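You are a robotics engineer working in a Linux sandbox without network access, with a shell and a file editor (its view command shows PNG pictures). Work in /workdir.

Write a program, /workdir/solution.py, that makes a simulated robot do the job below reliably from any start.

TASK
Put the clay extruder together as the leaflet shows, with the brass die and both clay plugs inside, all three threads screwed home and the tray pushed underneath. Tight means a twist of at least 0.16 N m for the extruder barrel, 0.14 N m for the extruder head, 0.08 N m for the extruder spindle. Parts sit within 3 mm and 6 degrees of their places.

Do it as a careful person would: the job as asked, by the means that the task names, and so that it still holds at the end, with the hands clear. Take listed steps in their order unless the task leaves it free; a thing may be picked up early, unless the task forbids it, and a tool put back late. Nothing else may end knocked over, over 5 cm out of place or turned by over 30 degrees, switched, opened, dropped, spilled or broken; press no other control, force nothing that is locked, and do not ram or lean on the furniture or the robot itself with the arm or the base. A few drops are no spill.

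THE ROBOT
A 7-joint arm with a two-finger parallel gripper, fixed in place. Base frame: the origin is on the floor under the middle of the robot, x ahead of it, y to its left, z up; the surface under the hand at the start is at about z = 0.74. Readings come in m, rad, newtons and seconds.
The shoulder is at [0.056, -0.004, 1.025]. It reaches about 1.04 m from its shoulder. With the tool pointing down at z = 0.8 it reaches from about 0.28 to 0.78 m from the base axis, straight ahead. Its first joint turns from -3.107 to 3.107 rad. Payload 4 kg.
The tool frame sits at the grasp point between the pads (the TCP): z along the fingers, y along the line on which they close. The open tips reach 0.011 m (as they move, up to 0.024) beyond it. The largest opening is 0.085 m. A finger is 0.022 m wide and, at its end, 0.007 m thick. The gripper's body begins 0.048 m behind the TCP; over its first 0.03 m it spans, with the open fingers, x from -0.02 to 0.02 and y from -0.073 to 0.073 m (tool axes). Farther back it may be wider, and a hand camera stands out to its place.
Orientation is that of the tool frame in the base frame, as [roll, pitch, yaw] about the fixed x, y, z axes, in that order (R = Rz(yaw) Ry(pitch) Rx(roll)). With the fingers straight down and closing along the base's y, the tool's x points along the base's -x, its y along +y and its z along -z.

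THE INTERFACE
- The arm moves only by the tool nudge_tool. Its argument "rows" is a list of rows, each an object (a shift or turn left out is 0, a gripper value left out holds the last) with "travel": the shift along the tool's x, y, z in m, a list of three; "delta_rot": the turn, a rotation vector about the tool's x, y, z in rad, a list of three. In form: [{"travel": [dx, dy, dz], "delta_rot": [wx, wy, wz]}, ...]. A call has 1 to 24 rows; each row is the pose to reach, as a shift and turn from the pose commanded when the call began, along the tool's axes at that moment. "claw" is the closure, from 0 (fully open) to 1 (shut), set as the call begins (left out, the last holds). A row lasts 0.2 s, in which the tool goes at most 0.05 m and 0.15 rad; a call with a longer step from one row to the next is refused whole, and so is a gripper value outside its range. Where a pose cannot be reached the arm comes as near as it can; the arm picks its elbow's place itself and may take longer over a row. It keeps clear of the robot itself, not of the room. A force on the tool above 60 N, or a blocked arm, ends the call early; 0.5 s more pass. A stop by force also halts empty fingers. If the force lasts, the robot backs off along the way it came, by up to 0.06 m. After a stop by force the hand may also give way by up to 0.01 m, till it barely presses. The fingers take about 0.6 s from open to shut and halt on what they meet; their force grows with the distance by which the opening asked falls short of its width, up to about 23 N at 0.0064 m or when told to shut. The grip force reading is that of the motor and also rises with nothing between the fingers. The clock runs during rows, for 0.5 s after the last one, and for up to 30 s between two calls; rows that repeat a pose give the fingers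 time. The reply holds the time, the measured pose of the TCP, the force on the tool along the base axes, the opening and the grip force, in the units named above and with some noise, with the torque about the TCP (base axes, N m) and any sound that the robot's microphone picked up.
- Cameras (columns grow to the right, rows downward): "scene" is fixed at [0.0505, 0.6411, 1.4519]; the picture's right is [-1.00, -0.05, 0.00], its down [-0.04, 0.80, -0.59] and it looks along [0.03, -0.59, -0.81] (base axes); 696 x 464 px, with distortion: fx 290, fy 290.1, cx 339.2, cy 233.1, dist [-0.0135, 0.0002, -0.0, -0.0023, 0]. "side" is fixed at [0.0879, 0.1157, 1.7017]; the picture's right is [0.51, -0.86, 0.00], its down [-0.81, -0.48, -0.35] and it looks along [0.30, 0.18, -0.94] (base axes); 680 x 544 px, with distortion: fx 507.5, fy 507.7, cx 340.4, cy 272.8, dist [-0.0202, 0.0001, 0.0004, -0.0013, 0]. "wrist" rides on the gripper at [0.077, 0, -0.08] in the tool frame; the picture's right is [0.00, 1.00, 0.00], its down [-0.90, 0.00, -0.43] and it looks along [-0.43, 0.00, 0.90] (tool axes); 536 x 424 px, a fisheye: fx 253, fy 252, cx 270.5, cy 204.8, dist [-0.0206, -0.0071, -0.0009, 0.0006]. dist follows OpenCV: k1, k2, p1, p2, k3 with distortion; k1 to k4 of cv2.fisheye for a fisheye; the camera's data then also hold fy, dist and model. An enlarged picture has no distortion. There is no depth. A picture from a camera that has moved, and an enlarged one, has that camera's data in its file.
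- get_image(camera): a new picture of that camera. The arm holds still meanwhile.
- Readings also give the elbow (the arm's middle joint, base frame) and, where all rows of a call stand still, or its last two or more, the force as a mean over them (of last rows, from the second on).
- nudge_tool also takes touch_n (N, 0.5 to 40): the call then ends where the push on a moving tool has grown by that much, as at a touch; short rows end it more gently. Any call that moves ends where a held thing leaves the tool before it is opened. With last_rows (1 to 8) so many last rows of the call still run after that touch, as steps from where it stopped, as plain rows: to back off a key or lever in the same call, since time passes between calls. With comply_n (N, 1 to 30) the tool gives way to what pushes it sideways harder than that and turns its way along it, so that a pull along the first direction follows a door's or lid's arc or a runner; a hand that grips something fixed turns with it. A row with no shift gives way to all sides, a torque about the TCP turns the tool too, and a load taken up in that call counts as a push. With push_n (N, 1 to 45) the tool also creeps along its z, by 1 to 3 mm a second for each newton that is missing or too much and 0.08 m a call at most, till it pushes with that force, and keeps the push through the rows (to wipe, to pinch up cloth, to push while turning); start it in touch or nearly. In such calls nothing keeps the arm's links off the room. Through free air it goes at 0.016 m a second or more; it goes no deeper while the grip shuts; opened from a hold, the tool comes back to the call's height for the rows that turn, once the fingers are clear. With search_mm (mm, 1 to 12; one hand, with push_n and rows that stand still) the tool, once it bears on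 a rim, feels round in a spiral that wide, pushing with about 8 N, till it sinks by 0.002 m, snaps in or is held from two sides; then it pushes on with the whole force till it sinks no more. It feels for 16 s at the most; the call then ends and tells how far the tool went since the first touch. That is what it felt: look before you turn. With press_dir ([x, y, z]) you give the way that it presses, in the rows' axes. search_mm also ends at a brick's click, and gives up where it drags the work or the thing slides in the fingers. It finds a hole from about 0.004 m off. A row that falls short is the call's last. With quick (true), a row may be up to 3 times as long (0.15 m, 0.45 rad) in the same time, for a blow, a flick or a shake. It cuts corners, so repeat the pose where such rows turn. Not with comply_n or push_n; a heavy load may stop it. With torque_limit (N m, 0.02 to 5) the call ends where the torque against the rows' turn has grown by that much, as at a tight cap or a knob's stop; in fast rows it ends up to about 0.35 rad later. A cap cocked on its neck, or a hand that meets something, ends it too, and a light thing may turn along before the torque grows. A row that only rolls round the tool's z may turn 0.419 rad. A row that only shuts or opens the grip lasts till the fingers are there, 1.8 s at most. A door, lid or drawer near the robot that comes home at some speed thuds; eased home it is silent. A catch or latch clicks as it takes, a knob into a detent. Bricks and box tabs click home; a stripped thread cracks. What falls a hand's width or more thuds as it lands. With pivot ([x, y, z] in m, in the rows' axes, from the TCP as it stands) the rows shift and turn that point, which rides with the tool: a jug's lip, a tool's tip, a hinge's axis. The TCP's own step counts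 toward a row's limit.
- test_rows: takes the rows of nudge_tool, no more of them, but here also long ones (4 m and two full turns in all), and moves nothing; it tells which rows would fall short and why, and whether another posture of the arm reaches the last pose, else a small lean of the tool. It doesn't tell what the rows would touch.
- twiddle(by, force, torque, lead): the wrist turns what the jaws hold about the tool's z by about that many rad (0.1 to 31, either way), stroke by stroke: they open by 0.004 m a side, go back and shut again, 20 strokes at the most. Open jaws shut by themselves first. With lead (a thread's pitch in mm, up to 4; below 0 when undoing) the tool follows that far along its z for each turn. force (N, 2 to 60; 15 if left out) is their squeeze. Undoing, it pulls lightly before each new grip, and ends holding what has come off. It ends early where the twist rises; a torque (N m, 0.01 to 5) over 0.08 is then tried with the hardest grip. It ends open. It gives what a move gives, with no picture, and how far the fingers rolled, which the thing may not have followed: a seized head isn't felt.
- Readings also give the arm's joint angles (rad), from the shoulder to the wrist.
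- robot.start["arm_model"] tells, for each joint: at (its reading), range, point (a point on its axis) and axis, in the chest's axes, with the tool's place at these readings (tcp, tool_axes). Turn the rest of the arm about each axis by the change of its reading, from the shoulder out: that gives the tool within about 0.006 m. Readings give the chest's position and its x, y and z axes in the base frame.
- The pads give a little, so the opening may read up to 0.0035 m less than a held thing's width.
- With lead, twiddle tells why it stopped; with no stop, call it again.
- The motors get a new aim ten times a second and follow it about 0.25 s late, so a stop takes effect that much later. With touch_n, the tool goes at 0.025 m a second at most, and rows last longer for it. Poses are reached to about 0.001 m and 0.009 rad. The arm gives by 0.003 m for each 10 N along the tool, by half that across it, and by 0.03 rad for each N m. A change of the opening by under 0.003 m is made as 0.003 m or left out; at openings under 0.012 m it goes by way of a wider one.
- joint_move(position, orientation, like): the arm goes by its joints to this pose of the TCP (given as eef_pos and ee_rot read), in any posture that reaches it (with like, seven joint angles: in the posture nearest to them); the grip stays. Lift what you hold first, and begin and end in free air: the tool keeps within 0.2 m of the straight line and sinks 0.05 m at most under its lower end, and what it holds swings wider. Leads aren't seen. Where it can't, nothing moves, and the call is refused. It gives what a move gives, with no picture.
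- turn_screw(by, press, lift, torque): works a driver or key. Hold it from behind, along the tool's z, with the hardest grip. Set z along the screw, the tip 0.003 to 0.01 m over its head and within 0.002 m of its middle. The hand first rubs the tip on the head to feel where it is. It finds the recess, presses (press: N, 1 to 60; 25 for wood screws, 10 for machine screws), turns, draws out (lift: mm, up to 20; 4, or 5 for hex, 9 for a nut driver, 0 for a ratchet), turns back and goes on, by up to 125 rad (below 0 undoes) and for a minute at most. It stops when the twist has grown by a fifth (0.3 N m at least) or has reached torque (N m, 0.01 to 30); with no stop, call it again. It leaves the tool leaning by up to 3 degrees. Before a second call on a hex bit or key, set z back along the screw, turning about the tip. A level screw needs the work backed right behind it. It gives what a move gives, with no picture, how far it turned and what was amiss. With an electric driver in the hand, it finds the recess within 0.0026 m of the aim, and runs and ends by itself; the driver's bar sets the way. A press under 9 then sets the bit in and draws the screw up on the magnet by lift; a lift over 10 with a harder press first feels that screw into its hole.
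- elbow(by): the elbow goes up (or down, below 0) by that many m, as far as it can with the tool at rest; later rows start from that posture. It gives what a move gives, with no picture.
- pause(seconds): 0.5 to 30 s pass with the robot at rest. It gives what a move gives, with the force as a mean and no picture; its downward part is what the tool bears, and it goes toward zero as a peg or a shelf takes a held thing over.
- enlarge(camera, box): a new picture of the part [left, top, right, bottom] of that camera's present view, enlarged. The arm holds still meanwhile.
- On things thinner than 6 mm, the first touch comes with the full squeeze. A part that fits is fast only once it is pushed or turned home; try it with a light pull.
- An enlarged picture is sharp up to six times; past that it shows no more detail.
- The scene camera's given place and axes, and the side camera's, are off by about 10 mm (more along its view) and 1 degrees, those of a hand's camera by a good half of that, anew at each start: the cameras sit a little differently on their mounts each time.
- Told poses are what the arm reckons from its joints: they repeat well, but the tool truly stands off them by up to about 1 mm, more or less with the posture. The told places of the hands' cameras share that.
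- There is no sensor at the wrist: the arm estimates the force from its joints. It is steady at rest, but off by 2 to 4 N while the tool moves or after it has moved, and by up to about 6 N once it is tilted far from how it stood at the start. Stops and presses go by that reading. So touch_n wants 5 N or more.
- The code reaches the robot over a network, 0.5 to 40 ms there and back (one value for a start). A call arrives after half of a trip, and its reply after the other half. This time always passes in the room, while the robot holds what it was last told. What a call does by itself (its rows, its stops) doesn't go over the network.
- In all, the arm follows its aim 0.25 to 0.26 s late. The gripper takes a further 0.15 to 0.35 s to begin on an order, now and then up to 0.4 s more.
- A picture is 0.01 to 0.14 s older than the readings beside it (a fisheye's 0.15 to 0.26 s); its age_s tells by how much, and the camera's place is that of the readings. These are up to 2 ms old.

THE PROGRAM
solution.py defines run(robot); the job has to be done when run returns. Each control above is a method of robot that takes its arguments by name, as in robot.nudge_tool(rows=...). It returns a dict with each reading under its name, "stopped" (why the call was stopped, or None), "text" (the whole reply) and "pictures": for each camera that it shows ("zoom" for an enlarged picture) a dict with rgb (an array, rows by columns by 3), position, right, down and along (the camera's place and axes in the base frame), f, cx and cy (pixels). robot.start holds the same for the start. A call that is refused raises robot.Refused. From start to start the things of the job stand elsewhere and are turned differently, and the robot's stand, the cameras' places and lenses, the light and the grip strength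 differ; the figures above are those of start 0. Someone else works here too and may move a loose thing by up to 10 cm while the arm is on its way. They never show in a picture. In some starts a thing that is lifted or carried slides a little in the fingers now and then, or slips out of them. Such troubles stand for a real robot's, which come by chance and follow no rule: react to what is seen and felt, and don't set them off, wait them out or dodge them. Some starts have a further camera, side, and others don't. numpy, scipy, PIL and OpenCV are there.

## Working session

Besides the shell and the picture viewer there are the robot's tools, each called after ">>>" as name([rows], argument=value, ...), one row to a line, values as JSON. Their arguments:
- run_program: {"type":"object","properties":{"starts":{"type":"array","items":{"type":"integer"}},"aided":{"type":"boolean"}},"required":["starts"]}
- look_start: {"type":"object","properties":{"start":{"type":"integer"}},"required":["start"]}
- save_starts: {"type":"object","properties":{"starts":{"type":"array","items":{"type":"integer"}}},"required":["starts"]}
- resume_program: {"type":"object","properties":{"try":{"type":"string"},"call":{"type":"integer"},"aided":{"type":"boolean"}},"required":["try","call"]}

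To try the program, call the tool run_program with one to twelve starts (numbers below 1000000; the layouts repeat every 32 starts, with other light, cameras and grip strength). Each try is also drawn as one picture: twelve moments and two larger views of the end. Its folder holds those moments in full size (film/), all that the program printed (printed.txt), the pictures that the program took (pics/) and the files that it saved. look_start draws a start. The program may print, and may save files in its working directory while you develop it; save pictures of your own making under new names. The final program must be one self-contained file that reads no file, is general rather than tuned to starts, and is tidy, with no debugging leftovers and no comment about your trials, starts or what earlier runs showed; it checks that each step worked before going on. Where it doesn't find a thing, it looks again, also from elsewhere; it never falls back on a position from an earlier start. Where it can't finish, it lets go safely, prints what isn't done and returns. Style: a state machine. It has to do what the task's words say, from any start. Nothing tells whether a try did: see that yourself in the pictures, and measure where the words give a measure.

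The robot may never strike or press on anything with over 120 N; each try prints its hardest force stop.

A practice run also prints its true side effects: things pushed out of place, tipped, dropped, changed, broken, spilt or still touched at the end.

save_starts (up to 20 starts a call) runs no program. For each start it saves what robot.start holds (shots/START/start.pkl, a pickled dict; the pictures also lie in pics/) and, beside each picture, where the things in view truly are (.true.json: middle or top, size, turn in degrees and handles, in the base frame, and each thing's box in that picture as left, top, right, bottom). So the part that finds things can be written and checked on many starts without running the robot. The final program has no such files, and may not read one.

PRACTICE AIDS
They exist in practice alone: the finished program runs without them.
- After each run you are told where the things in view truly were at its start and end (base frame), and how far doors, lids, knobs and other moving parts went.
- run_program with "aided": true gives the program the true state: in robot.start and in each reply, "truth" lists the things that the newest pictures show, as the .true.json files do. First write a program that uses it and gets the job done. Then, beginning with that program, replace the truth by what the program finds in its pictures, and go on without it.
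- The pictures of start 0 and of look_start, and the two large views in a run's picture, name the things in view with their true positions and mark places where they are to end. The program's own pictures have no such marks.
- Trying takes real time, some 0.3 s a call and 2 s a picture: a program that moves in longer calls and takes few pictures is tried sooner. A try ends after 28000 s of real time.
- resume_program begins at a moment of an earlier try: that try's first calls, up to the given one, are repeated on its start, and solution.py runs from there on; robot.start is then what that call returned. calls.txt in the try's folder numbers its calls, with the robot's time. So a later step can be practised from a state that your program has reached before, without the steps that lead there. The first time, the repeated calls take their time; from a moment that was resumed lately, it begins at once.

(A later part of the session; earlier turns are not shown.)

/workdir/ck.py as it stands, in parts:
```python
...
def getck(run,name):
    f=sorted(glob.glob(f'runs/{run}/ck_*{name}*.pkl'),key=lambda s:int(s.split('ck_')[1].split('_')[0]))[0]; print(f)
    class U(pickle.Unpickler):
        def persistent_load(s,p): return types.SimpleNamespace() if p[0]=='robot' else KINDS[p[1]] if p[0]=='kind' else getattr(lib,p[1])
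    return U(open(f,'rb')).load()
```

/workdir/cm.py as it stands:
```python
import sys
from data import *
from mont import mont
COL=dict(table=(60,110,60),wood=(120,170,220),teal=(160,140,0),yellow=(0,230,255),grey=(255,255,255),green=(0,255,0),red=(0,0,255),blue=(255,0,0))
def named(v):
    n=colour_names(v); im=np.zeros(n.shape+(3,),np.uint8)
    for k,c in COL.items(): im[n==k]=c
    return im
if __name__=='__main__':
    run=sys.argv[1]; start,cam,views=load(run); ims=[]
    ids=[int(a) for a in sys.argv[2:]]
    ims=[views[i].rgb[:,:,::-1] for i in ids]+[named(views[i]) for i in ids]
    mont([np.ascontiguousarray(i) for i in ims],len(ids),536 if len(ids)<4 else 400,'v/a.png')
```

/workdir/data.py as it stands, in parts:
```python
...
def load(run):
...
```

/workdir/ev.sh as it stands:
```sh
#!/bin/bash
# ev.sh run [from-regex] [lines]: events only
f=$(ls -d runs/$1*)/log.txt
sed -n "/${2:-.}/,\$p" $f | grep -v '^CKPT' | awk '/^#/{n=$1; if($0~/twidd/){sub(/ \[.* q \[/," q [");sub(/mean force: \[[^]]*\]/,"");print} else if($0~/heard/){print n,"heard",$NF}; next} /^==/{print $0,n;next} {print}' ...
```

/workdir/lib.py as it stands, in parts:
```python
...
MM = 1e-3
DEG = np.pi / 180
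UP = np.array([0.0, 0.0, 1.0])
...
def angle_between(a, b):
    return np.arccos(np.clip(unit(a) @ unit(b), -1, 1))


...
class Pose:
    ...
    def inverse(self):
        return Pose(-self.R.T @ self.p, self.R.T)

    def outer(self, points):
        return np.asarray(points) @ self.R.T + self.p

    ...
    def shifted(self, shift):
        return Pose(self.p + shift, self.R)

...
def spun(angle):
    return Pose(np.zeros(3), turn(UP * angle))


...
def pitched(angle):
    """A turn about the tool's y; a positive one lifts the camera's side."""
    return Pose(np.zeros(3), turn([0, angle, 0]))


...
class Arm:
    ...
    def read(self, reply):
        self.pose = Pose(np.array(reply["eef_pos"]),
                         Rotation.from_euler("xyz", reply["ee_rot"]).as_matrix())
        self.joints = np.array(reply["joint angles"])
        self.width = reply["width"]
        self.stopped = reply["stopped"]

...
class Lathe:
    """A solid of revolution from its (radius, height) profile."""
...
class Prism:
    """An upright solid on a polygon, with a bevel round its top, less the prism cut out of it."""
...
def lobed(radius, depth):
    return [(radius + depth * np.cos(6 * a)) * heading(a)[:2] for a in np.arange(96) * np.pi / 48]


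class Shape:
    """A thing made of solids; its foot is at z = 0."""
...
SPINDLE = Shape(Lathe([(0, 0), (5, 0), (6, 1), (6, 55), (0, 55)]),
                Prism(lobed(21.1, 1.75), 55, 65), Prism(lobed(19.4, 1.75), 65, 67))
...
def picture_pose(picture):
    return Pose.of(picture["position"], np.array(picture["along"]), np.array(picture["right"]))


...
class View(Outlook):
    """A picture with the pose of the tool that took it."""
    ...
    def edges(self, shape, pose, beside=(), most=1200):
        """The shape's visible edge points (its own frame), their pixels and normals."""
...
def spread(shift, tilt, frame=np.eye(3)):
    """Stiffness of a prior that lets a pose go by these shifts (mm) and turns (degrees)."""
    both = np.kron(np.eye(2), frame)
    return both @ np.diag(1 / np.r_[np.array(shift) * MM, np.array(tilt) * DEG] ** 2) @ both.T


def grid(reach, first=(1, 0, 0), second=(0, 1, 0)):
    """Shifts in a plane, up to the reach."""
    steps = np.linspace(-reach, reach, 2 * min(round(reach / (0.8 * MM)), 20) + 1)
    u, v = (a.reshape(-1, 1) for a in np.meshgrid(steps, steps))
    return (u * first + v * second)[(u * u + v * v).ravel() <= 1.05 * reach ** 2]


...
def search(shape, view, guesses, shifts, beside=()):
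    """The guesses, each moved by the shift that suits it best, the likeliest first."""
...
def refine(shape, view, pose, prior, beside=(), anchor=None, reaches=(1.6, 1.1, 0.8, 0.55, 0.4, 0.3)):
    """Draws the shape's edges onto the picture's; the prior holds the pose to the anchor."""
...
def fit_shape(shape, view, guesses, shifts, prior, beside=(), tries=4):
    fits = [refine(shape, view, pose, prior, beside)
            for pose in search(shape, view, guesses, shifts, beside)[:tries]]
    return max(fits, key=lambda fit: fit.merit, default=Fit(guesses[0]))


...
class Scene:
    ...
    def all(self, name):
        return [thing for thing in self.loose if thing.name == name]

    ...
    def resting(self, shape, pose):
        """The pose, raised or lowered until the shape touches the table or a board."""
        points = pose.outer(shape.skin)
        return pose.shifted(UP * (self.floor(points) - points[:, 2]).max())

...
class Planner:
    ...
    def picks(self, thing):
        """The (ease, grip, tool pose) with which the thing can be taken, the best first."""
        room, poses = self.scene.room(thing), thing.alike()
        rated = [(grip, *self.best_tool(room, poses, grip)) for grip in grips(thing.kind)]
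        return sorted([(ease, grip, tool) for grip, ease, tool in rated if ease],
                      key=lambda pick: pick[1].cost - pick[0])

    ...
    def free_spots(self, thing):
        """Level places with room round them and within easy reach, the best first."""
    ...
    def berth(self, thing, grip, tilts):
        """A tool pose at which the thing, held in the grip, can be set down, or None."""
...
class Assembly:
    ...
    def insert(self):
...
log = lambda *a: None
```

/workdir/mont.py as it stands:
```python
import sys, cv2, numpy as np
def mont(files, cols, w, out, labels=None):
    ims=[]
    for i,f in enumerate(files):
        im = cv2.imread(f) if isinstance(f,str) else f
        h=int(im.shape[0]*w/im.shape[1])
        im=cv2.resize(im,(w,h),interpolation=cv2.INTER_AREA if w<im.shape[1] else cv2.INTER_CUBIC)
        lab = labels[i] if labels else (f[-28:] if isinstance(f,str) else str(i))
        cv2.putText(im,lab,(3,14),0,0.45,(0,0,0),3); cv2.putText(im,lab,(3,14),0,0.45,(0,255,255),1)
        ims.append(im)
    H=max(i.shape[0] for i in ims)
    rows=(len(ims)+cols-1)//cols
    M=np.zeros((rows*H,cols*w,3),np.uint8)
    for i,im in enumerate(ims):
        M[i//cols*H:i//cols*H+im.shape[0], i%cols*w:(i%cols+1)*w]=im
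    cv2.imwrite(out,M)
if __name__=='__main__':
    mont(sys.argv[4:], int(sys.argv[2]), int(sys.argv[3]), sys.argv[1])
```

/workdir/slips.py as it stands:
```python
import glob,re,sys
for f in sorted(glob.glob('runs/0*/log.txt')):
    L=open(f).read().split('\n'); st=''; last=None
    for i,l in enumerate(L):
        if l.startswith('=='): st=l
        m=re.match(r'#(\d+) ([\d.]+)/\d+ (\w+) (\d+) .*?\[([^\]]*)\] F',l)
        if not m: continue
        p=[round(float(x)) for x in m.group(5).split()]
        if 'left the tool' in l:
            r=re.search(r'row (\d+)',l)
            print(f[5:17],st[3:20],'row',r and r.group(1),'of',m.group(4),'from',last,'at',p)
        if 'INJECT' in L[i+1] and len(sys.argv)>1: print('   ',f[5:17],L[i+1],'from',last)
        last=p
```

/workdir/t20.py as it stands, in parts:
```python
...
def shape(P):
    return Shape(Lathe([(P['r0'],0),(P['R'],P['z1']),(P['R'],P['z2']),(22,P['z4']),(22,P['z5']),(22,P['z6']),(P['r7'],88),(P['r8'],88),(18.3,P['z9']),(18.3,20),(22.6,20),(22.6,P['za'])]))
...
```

```bash
cd /workdir && for s in 383 388; do ./ev.sh 026_start$s 'INJECT' 22 | grep -v 'blue\|red\|green' | cut -c1-150; done; ./ev.sh 026_start377 'INJECT spindle' 26 | grep -v 'blue\|red\|green' | cut -c1-150;  ./ev.sh 026_start387 'INJECT spindle' 22 | grep -v 'blue\|red\|green' | cut -c1-150; ./ev.sh 026_start378 '== SLIDE_TRAY' 130 | grep 'yellow\|SETB\|take\|hold' | cut -c1-150 | head -30
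```

```text
INJECT die 9 12 [482. 518. 864.]
SETBACK the arm was stopped on its way: injected slip of die
== RECOVER die #54
refind stand 0.62 149 [ 0.022 0.182 -0.464]
== CHECK die #60
sight stand 0.58 91 [-0.4 -0.4 0.4]
check die 0.25 -11 foot 61.33 seat 59.8 tilt 0.3 [1.8 0.7] least 0.33
== CHECK die #63
sight stand 0.59 98 [0.9 0.5 0. ]
check die 0.15 -25 foot 63.79 seat 59.8 tilt 0.2 [-0.4 1.9] least 0.33
== SURVEY die #66
refind stand 0.62 152 [-0.320 0.271 -0.015 ]
survey boards [(([0.281, 0.672, 0.739]), 139), (([0.661, 0.253, 0.739]), 138)] clutter [2065, 2925]
identify yellow [0.500 0.513] [('tray', (0.49), 23), ('die', (0.5), 4)] T 5 [0.498 0.516 0.76 ]
identify yellow [0.499 0.516] [('tray', (0.21), -48), ('die', (0.49), 8)] T 32 [0.497 0.528 0.764]
identify yellow [0.739 0.244] [('tray', (0.67), 118), ('die', (0.12), -33)] T 0 [0.732 0.243 0.761]
identify yellow [0.474 0.541] [('tray', (0.16), -59), ('die', (0.21), -14)] T 93 [0.468 0.529 0.770]
identify yellow [0.526 0.508] [('tray', (0.38), -2), ('die', (0.39), 4)] T 88 [0.512 0.499 0.770]
INJECT die 7 10 [449. 523. 864.]
SETBACK the arm was stopped on its way: injected slip of die
== RECOVER die #170
refind stand 0.58 145 [-0.497 0.702 -0.461]
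== CHECK die #176
sight stand 0.6 103 [-0.1 0.2 -0.3]
check die 0.24 -13 foot 60.99 seat 59.8 tilt 0.2 [-1.8 0.3] least 0.33
== CHECK die #179
sight stand 0.55 100 [ 2.8 -0.7 -0.4]
check die 0.2 -33 foot 59.97 seat 59.8 tilt 0.2 [ 0.7 -1.1] least 0.33
== SURVEY die #182
refind stand 0.58 144 [-2.135 0.711 -0.756]
survey boards [(([0.284, 0.651 , 0.739]), 132), (([0.669 , 0.259 , 0.739]), 134)] clutter [2065, 2877]
identify yellow [0.715 0.230] [('tray', (0.33), -27), ('die', (0.16), -22)] T 0 [0.707 0.224 0.758]
identify yellow [0.742 0.240] [('tray', (0.72), 137), ('die', (0.34), 7)] T 0 [0.740 0.242 0.761]
identify yellow [0.423 0.573] [('tray', (0.14), -93), ('die', (0.09), -36)] T 0 [0.420 0.561 0.757 ]
identify yellow [0.481 0.505] [('tray', (0.31), -14), ('die', (0.21), -2)] T 36 [0.483 0.513 0.764]
identify grey [0.466 0.447] [('barrel', (0.33), -8), ('spindle', (0.41), -1), ('plug', (0.36), 6)] T 80 [0.456 0.45 0.768]
INJECT spindle 20 29 [594. 273. 914.]
#360 heard thud
SETBACK the arm was stopped on its way: injected slip of spindle
== RECOVER spindle #360
refind stand 0.64 90 [ 0.281 -0.189 0.384]
== CHECK spindle #367
sight head 0.47 27 [-0.4 0.6 -0.1]
check spindle 0.12 -42 foot 144.04 seat 144 tilt 0.3 [-0.1 -0.1] least 0.33
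== CHECK spindle #371
sight head 0.47 25 [ 0.6 -1.2 -0.2]
check spindle 0.12 -41 foot 152.88 seat 144 tilt 0.2 [-0.1 -0. ] least 0.33
== SURVEY spindle #374
refind stand 0.61 79 [-0.290 0.643 0.246]
survey boards [(([0.338 , 0.539, 0.739]), 130), (([0.690, 0.140, 0.740]), 133)] clutter [2100, 3093]
identify yellow [0.766 0.123] [('tray', (0.74), 146), ('die', (0.18), -20)] T 1 [0.755 0.125 0.761]
identify grey [0.686 0.352] [('barrel', (0.23), -46), ('spindle', (0.38), -7), ('plug', (0.3), -7)] T 75 [0.677 0.351 0.758]
identify grey [0.687 0.352] [('barrel', (0.25), -40), ('spindle', (0.38), -6), ('plug', (0.33), -4)] T 75 [0.678 0.351 0.759]
identify grey [0.691 0.353] [('barrel', (0.11), -58), ('spindle', (0.25), -21), ('plug', (0.23), -12)] T 74 [0.680 0.351 0.759]
identify grey [0.722 0.333] [('barrel', (0.14), -47), ('spindle', (0.29), -9), ('plug', (0.35), 0)] T 71 [0.712 0.336 0.770]
identify grey [0.724 0.332] [('barrel', (0.15), -47), ('spindle', (0.27), -14), ('plug', (0.38), 0)] T 70 [0.705 0.340 0.770]
refind stand 0.64 90 [-0.332 0.555 0.341]
survey boards [(([0.337 , 0.539, 0.739]), 130), (([0.686, 0.142, 0.739]), 133)] clutter [2100, 2496]
INJECT spindle 1 21 [579. 223. 865.]
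SETBACK the arm was stopped on its way: injected slip of spindle
== RECOVER spindle #326
refind stand 0.62 94 [ 0.754 -0.431 -0.274]
== CHECK spindle #332
sight head 0.43 21 [-1.3 0.1 -0.1]
check spindle 0.13 -40 foot 146.2 seat 144 tilt 0.3 [ 0. -0.] least 0.33
== CHECK spindle #335
sight head 0.44 22 [ 1. -0.3 -0.2]
check spindle 0.11 -44 foot 148.88 seat 144 tilt 0.3 [-0.2 -0.1] least 0.33
== SURVEY spindle #338
refind stand 0.65 102 [ 0.246 0.291 -0.260]
survey boards [(([0.629, 0.155, 0.739]), 133), (([0.244, 0.56 , 0.739]), 138)] clutter [2065, 2928]
identify yellow [0.703 0.139] [('tray', (0.77), 155), ('die', (0.17), -35)] T 1 [0.698 0.137 0.761 ]
identify grey [0.545 0.318] [('barrel', (0.29), -29), ('spindle', (0.46), 17), ('plug', (0.28), -9)] T 180 [0.544 0.312 0.769]
identify grey [0.545 0.313 ] [('barrel', (0.28), -27), ('spindle', (0.52), 19), ('plug', (0.34), -5)] T 179 [0.544 0.312 0.77 ]
== FETCH spindle #359
== REARRANGE spindle #359
SETBACK the hand cannot get at the spindle
== RECOVER spindle #359
SETBACK the arm was stopped on its way: stopped in row 14: the held thing left the tool; the commanded pose is now the measured one
identify yellow [0.656 0.032] [('tray', (0.42), 14), ('die', (0.56), 5)] T 0 [0.653 0.031 0.761]
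identify yellow [0.627 0.060] [('tray', (0.28), -38), ('die', (0.18), -18)] T 94 [0.628 0.065 0.772]
identify yellow [0.685 0.005 ] [('tray', (0.33), -22), ('die', (0.16), -23)] T 1 [0.666 0.020 0.761]
identify yellow [0.655 0.028] [('tray', (0.37), -9), ('die', (0.07), -34)] T 0 [0.654 0.031 0.761]
identify yellow [0.626 0.055 ] [('tray', (0.22), -59), ('die', (0.16), -21)] T 88 [0.629 0.063 0.772]
identify yellow [0.656 0.027] [('tray', (0.43), 13), ('die', (0.07), -34)] T 0 [0.654 0.031 0.762 ]
identify yellow [0.626 0.053] [('tray', (0.29), -37), ('die', (0.17), -20)] T 91 [0.629 0.064 0.772]
identify yellow [0.685 0.003 ] [('tray', (0.28), -40), ('die', (0.18), -27)] T 11 [0.673 0.003 0.749]
identify yellow [0.686 0.001] [('tray', (0.22), -58), ('die', (0.17), -24)] T 11 [0.674 0.002 0.750]
identify yellow [0.678 0.049] [('tray', (0.34), -13), ('die', (0.48), 9)] T 89 [0.679 0.038 0.760]
identify yellow [0.637 0.014] [('tray', (0.45), 21), ('die', (0.3), 3)] T 0 [0.653 0.032 0.761]
identify yellow [0.673 0.050] [('tray', (0.32), -27), ('die', (0.48), 7)] T 88 [0.658 0.058 0.772]
identify yellow [0.656 0.030] [('tray', (0.38), -4), ('die', (0.14), -31)] T 1 [0.654 0.033 0.760]
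identify yellow [0.627 0.058] [('tray', (0.24), -55), ('die', (0.21), -15)] T 90 [0.625 0.065 0.771]
identify yellow [0.685 0.004 ] [('tray', (0.24), -61), ('die', (0.11), -26)] T 0 [0.683 0.014 0.747 ]
identify yellow [0.643 0.039] [('tray', (0.37), -8), ('die', (0.23), -11)] T 1 [0.654 0.032 0.760]
identify yellow [0.641 0.043] [('tray', (0.37), -7), ('die', (0.21), -13)] T 1 [0.654 0.033 0.761]
identify yellow [0.681 0.033] [('tray', (0.42), 9), ('die', (0.11), -25)] T 4 [0.653 0.032 0.757]
identify yellow [0.678 0.039] [('tray', (0.39), 5), ('die', (0.16), -20)] T 1 [0.654 0.033 0.760]
identify yellow [0.676 0.048] [('tray', (0.32), -32), ('die', (0.18), -13)] T 88 [0.686 0.049 0.760]
identify yellow [0.638 0.009] [('tray', (0.39), -6), ('die', (0.16), -22)] T 3 [0.653 0.032 0.757]
identify yellow [0.630 0.042] [('tray', (0.3), -35), ('die', (0.21), -12)] T 92 [0.625 0.064 0.773]
identify yellow [0.630 0.065] [('tray', (0.23), -61), ('die', (0.18), -23)] T 87 [0.625 0.067 0.773]
identify yellow [0.627 0.044] [('tray', (0.29), -41), ('die', (0.22), -14)] T 90 [0.627 0.064 0.773]
SETBACK the tray is not to be seen
identify yellow [0.656 0.028] [('tray', (0.4), 5), ('die', (0.15), -34)] T 1 [0.652 0.033 0.760]
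identify yellow [0.627 0.055] [('tray', (0.34), -18), ('die', (0.46), 5)] T 89 [0.623 0.064 0.772]
identify yellow [0.685 0.003] [('tray', (0.23), -68), ('die', (0.16), -16)] T 86 [0.69 0.002 0.760]
identify yellow [0.675 0.048] [('tray', (0.33), -24), ('die', (0.16), -19)] T 88 [0.686 0.055 0.760]
```

```bash
cd /workdir && cat > idm.py <<'E'
# idm.py run from-regex line-regex n  -> indices of the pictures behind identify lines
import sys,re
def ids(run,frm,pat,n):
    L=open(f'runs/{run}/log.txt').read().split('\n'); on=False; out=[]
    for l in L:
        on=on or re.search(frm,l)
        m=re.match(r'#\d+ pic (\d+)',l)
        if m: k=int(m.group(1))
        if on and l.startswith('identify') and re.search(pat,l): out.append(k)
    return out[:n]
if __name__=='__main__':
    from data import *
    from mont import mont
    ims=[];labs=[]
    for spec in sys.argv[1:]:
        run,frm,pat,n=spec.split(':'); st,cam,views=load(run)
        for k in ids(run,frm,pat,int(n)): ims.append(np.ascontiguousarray(views[k].rgb[:,:,::-1])); labs.append(run[-3:]+' '+str(k))
    mont(ims,5,300,'v/a.png',labs)
E
python3 idm.py '026_start383:INJECT:yellow .0.[45]:2' '026_start388:INJECT:yellow .0.[45]:2' '026_start377:INJECT spindle:grey:4' '026_start387:INJECT spindle:grey:2' '026_start378:left the tool:yellow:5'
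```

```text
bash: 11338 Killed                     python3 idm.py '026_start383:INJECT:yellow .0.[45]:2' '026_start388:INJECT:yellow .0.[45]:2' '026_start377:INJECT spindle:grey:4' '026_start387:INJECT spindle:grey:2' '026_start378:left the tool:yellow:5'
```

View /workdir/v/a.png

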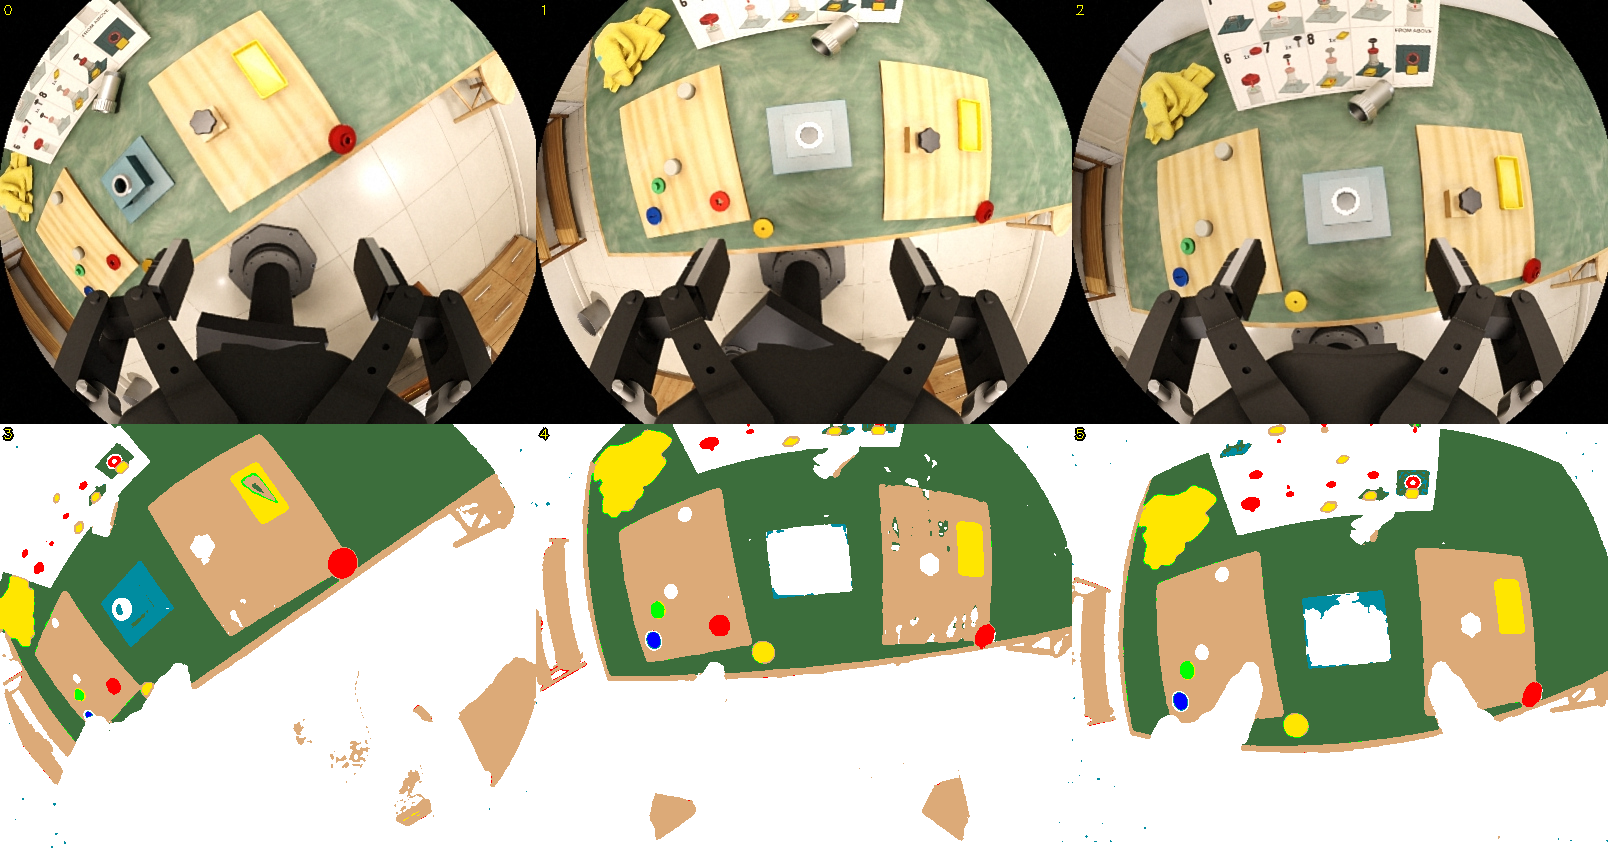

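```bash
cd /workdir && cat >> data.py <<'E'

def some(run,ids):
    """Only these views of a run, with the run's own calibrated mount and scene (from a checkpoint)."""
    D=pickle.load(open(f'runs/{run}/shots.pkl','rb'))
    cam=types.SimpleNamespace(load=[]); out={}
    for i,s in enumerate(D['shots']):
        if i and i not in ids: continue
        pc=dict(s['pic']); pc['rgb']=cv2.imdecode(np.frombuffer(pc['jpg'],np.uint8),1)[:,:,::-1].copy()
        st=s['state']
        cam.arm=types.SimpleNamespace(pose=Pose(np.array(st['eef_pos']),Rotation.from_euler('xyz',st['ee_rot']).as_matrix()),width=st['width'])
        if not i: cam.lens=pc; cam.told_mount=cam.mount=cam.arm.pose.inverse()@picture_pose(pc)
        v=View(cam,pc); v.tag=s['tag']; v.truth=s['truth']; v.n=s['n']; v.i=i; v.kind=s['kind']; out[i]=v
    return cam,out
E
python3 - <<'E'
s=open('/workdir/idm.py').read()
s=s.replace("st,cam,views=load(run)\n        for k in ids(run,frm,pat,int(n)):","K=ids(run,frm,pat,int(n)); cam,views=some(run,K)\n        for k in K:")
open('/workdir/idm.py','w').write(s)
E
cat ck.py; python3 idm.py '026_start383:INJECT:yellow .0.[45]:2' '026_start388:INJECT:yellow .0.[45]:2' '026_start377:INJECT spindle:grey:4' '026_start387:INJECT spindle:grey:2' '026_start378:left the tool:yellow:5' && echo ok
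```

```text
import pickle,glob,types,lib,numpy as np
from lib import *
np.set_printoptions(precision=4, suppress=True, linewidth=200)
def getck(run,name):
    f=sorted(glob.glob(f'runs/{run}/ck_*{name}*.pkl'),key=lambda s:int(s.split('ck_')[1].split('_')[0]))[0]; print(f)
    class U(pickle.Unpickler):
        def persistent_load(s,p): return types.SimpleNamespace() if p[0]=='robot' else KINDS[p[1]] if p[0]=='kind' else getattr(lib,p[1])
    return U(open(f,'rb')).load()
ok
```

View /workdir/v/a.png

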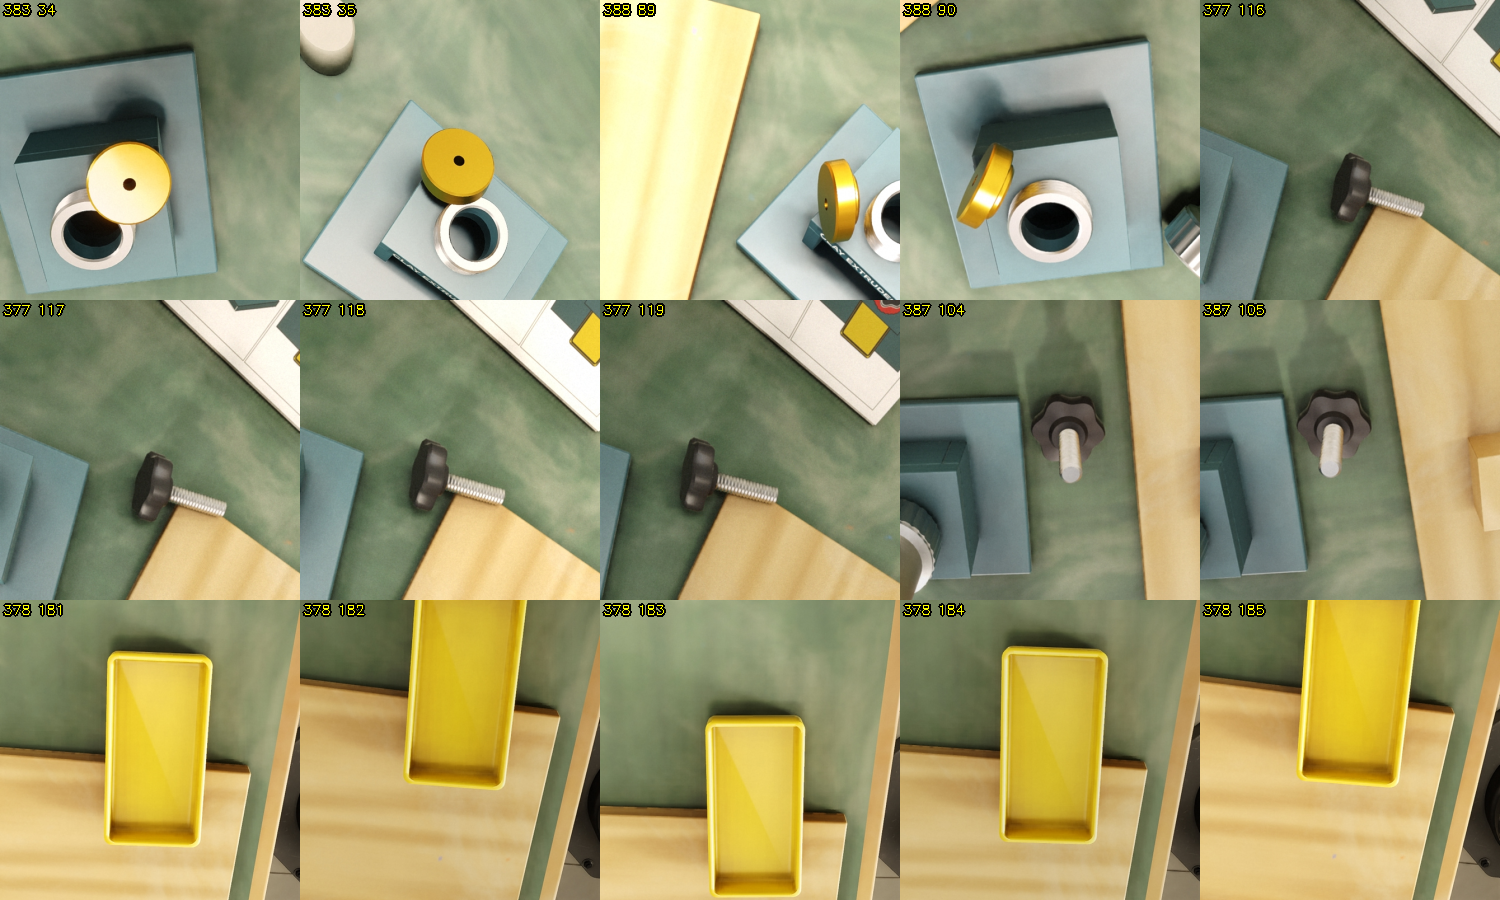

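```bash
cd /workdir
ls runs/026_start387/ck_*spindle* | head; cat > t1.py <<'E'
from ck import *
A=getck('026_start387','359_FETCH_spindle')
sc,pl=A.scene,A.planner
t=sc.all('spindle')[0]; print(t.centre,t.tilt/DEG,[(x.name,x.centre) for x in sc.loose])
P=pl.picks(t); print([(round(e,2),round(g.lean/DEG),round(g.width*1000)) for e,g,_ in P])
for e,g,tool in P:
    print(round(g.lean/DEG),[ (tl,pl.berth(t,g,[tl]) is not None) for tl in (74,55,35,90,110,130)])
print(pl.free_spots(t)[:3])
E
python3 t1.py
python3 - <<'E'
import sys; sys.path.insert(0,'/workdir')
from data import *
from mont import mont
cam,v=some('026_start387',[104]); cam,w=some('026_start377',[117])
a=v[104].rgb; b=w[117].rgb; h=a.shape[0]; print(a.shape)
mont([np.ascontiguousarray(a[int(.26*h):int(.66*h),int(.36*h):int(.76*h),::-1]),np.ascontiguousarray(b[int(.43*h):int(.83*h),int(.4*h):int(.8*h),::-1])],2,450,'v/a.png')
E
```

```text
runs/026_start387/ck_316_FETCH_spindle.pkl
runs/026_start387/ck_324_INSERT_spindle.pkl
runs/026_start387/ck_326_RECOVER_spindle.pkl
runs/026_start387/ck_359_FETCH_spindle.pkl
runs/026_start387/ck_359_RECOVER_spindle.pkl
runs/026_start387/ck_392_FETCH_spindle.pkl
runs/026_start387/ck_392_RECOVER_spindle.pkl
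runs/026_start387/ck_423_FETCH_spindle.pkl
runs/026_start387/ck_423_RECOVER_spindle.pkl
runs/026_start387/ck_467_FETCH_spindle.pkl
runs/026_start387/ck_359_FETCH_spindle.pkl
[0.5441 0.3121 0.77  ] 179.41399670816142 [('holder', array([0.5806, 0.2057, 0.7661])), ('other die', array([0.108 , 0.5337, 0.7582])), ('other die', array([0.2332, 0.4194, 0.758 ])), ('tray', array([0.6982, 0.137 , 0.761 ])), ('spindle', array([0.5441, 0.3121, 0.77  ]))]
[(np.float64(1.82), 135, 12), (np.float64(1.83), 135, 12), (np.float64(1.91), 150, 12), (np.float64(1.85), 150, 12), (np.float64(1.26), 120, 12)]
135 [(74, False), (55, False), (35, False), (90, True), (110, True), (130, True)]
135 [(74, False), (55, False), (35, False), (90, True), (110, True), (130, True)]
150 [(74, False), (55, False), (35, False), (90, True), (110, True), (130, True)]
150 [(74, False), (55, False), (35, False), (90, False), (110, True), (130, True)]
120 [(74, False), (55, False), (35, False), (90, True), (110, True), (130, True)]
[array([0.585, 0.039, 0.752]), array([0.543, 0.102, 0.752]), array([0.585, 0.06 , 0.752])]
(536, 536, 3)
```

View /workdir/v/a.png

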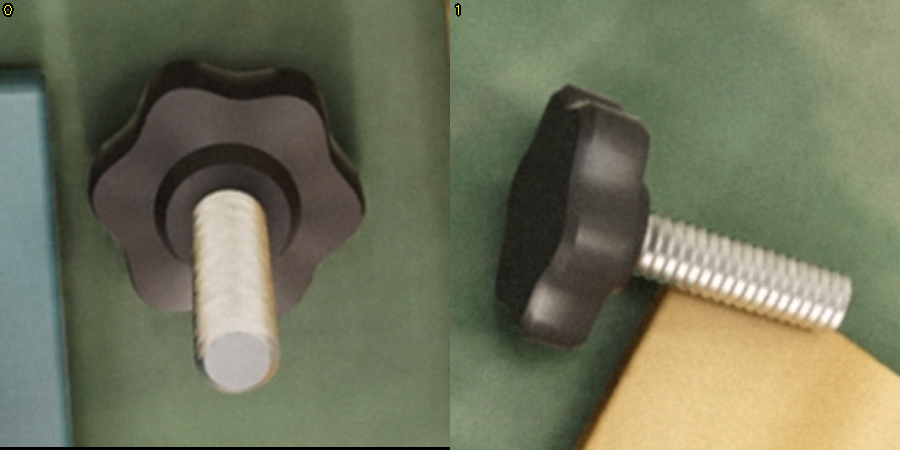

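```bash
cd /workdir && cat > t2.py <<'E'
from ck import *
from data import some
from idm import ids
import lib
from dataclasses import replace
sets=[]
for run,name,pat in (('026_start387','359_FETCH_spindle','grey .0.5[345]'),('026_start377','RECOVER_spindle','grey .0.(68|69|72)')):
    A=getck(run,name); K=ids(run,'INJECT spindle',pat,40)[::4][:5]; cam,V=some(run,K); cam.mount=A.hand.camera.mount
    for k in K:
        v=V[k]; 
        if '387' in run: c=np.array([.545,.315,.773]); G=[A.scene.resting(SPINDLE,Pose(c+[0,0,.03])@pitched(np.pi)@spun(a*DEG)) for a in range(0,60,5)]
        else:
            c=np.array([.702,.341,.76]); G=[]
            for w in range(0,360,6):
                for s in (0,30):
                    p=spun(w*DEG)@pitched(88*DEG)@spun(s*DEG); G.append(p.shifted(c-p.outer(SPINDLE.middle)))
        f=fit_shape(SPINDLE,v,G,grid(10*MM),spread([5,5,2.5],[6,6,10]),tries=6)
        print(run,k,round(f.support,2),round(f.merit),f.pose.outer(SPINDLE.middle),round(angle_between(f.pose.z,UP)/DEG))
        sets.append((v,f.pose))
def mk(x):
    r0,r1,h,zb,zs=x
    return Shape(Lathe([(0,0),(5,0),(6,1),(6,h),(r1,h),(r0,zb),(0,zb)]),Prism(lobed(21.1,1.75),zb,zs),Prism(lobed(19.4,1.75),zs,67))
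def score(x):
    S=mk(x); return [refine(S,v,p,spread([3,3,2],[4,4,6])).merit for v,p in sets]
x=np.array([11.5,10,50,55,65.]); best=np.mean(score(x)); print(best)
for step in (1.5,0.7):
  for it in range(2):
    for i in range(5):
        for d in (step,-step,2*step,-2*step):
            y=x.copy(); y[i]+=d; s=np.mean(score(y))
            if s>best+0.1: best,x=s,y
    print(step,x,best)
print(np.round(score(x)))
import pickle; S=mk(x)
from mont import mont
ims=[]
for v,p in sets[::2]:
    f=refine(S,v,p,spread([3,3,2],[4,4,6])); im=cv2.resize(v.rgb[:,:,::-1],None,fx=2,fy=2,interpolation=cv2.INTER_CUBIC); _,px,_=v.edges(S,f.pose)
    for q in px: cv2.circle(im,tuple(np.round(2*q+.5).astype(int).tolist()),1,(255,0,255),-1)
    c=np.round(2*px.mean(0)).astype(int); ims.append(np.ascontiguousarray(im[max(c[1]-190,0):c[1]+190,max(c[0]-190,0):c[0]+190]))
mont(ims,5,320,'v/a.png')
E
time python3 t2.py
```

```text
runs/026_start387/ck_359_FETCH_spindle.pkl
026_start387 104 0.46 17 [0.5441 0.3121 0.7699] 180
026_start387 145 0.51 15 [0.5449 0.3136 0.7727] 179
026_start387 182 0.48 17 [0.5434 0.3129 0.77  ] 179
026_start387 198 0.6 19 [0.5454 0.3139 0.7739] 178
026_start387 233 0.52 19 [0.5437 0.3121 0.7694] 179
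runs/026_start377/ck_360_RECOVER_spindle.pkl
026_start377 116 0.46 25 [0.7005 0.3415 0.7599] 86
026_start377 120 0.43 17 [0.7015 0.3408 0.7592] 86
026_start377 132 0.41 20 [0.7016 0.3401 0.7598] 86
026_start377 148 0.41 21 [0.7011 0.3404 0.7593] 86
026_start377 160 0.46 28 [0.7015 0.341  0.7597] 86
26.613607890927216
1.5 [11.5 10.  50.  55.  66.5] 28.34672278610601
1.5 [ 8.5 10.  50.  53.5 66.5] 31.197935689450684
0.7 [ 7.8 10.  47.9 53.5 66.5] 33.36727260893616
0.7 [ 8.5 10.  47.2 53.5 66.5] 35.50215757566716
[33. 23. 32. 27. 38. 39. 45. 40. 38. 40.]
real	0m17.916s
user	0m18.051s
sys	0m0.072s
```

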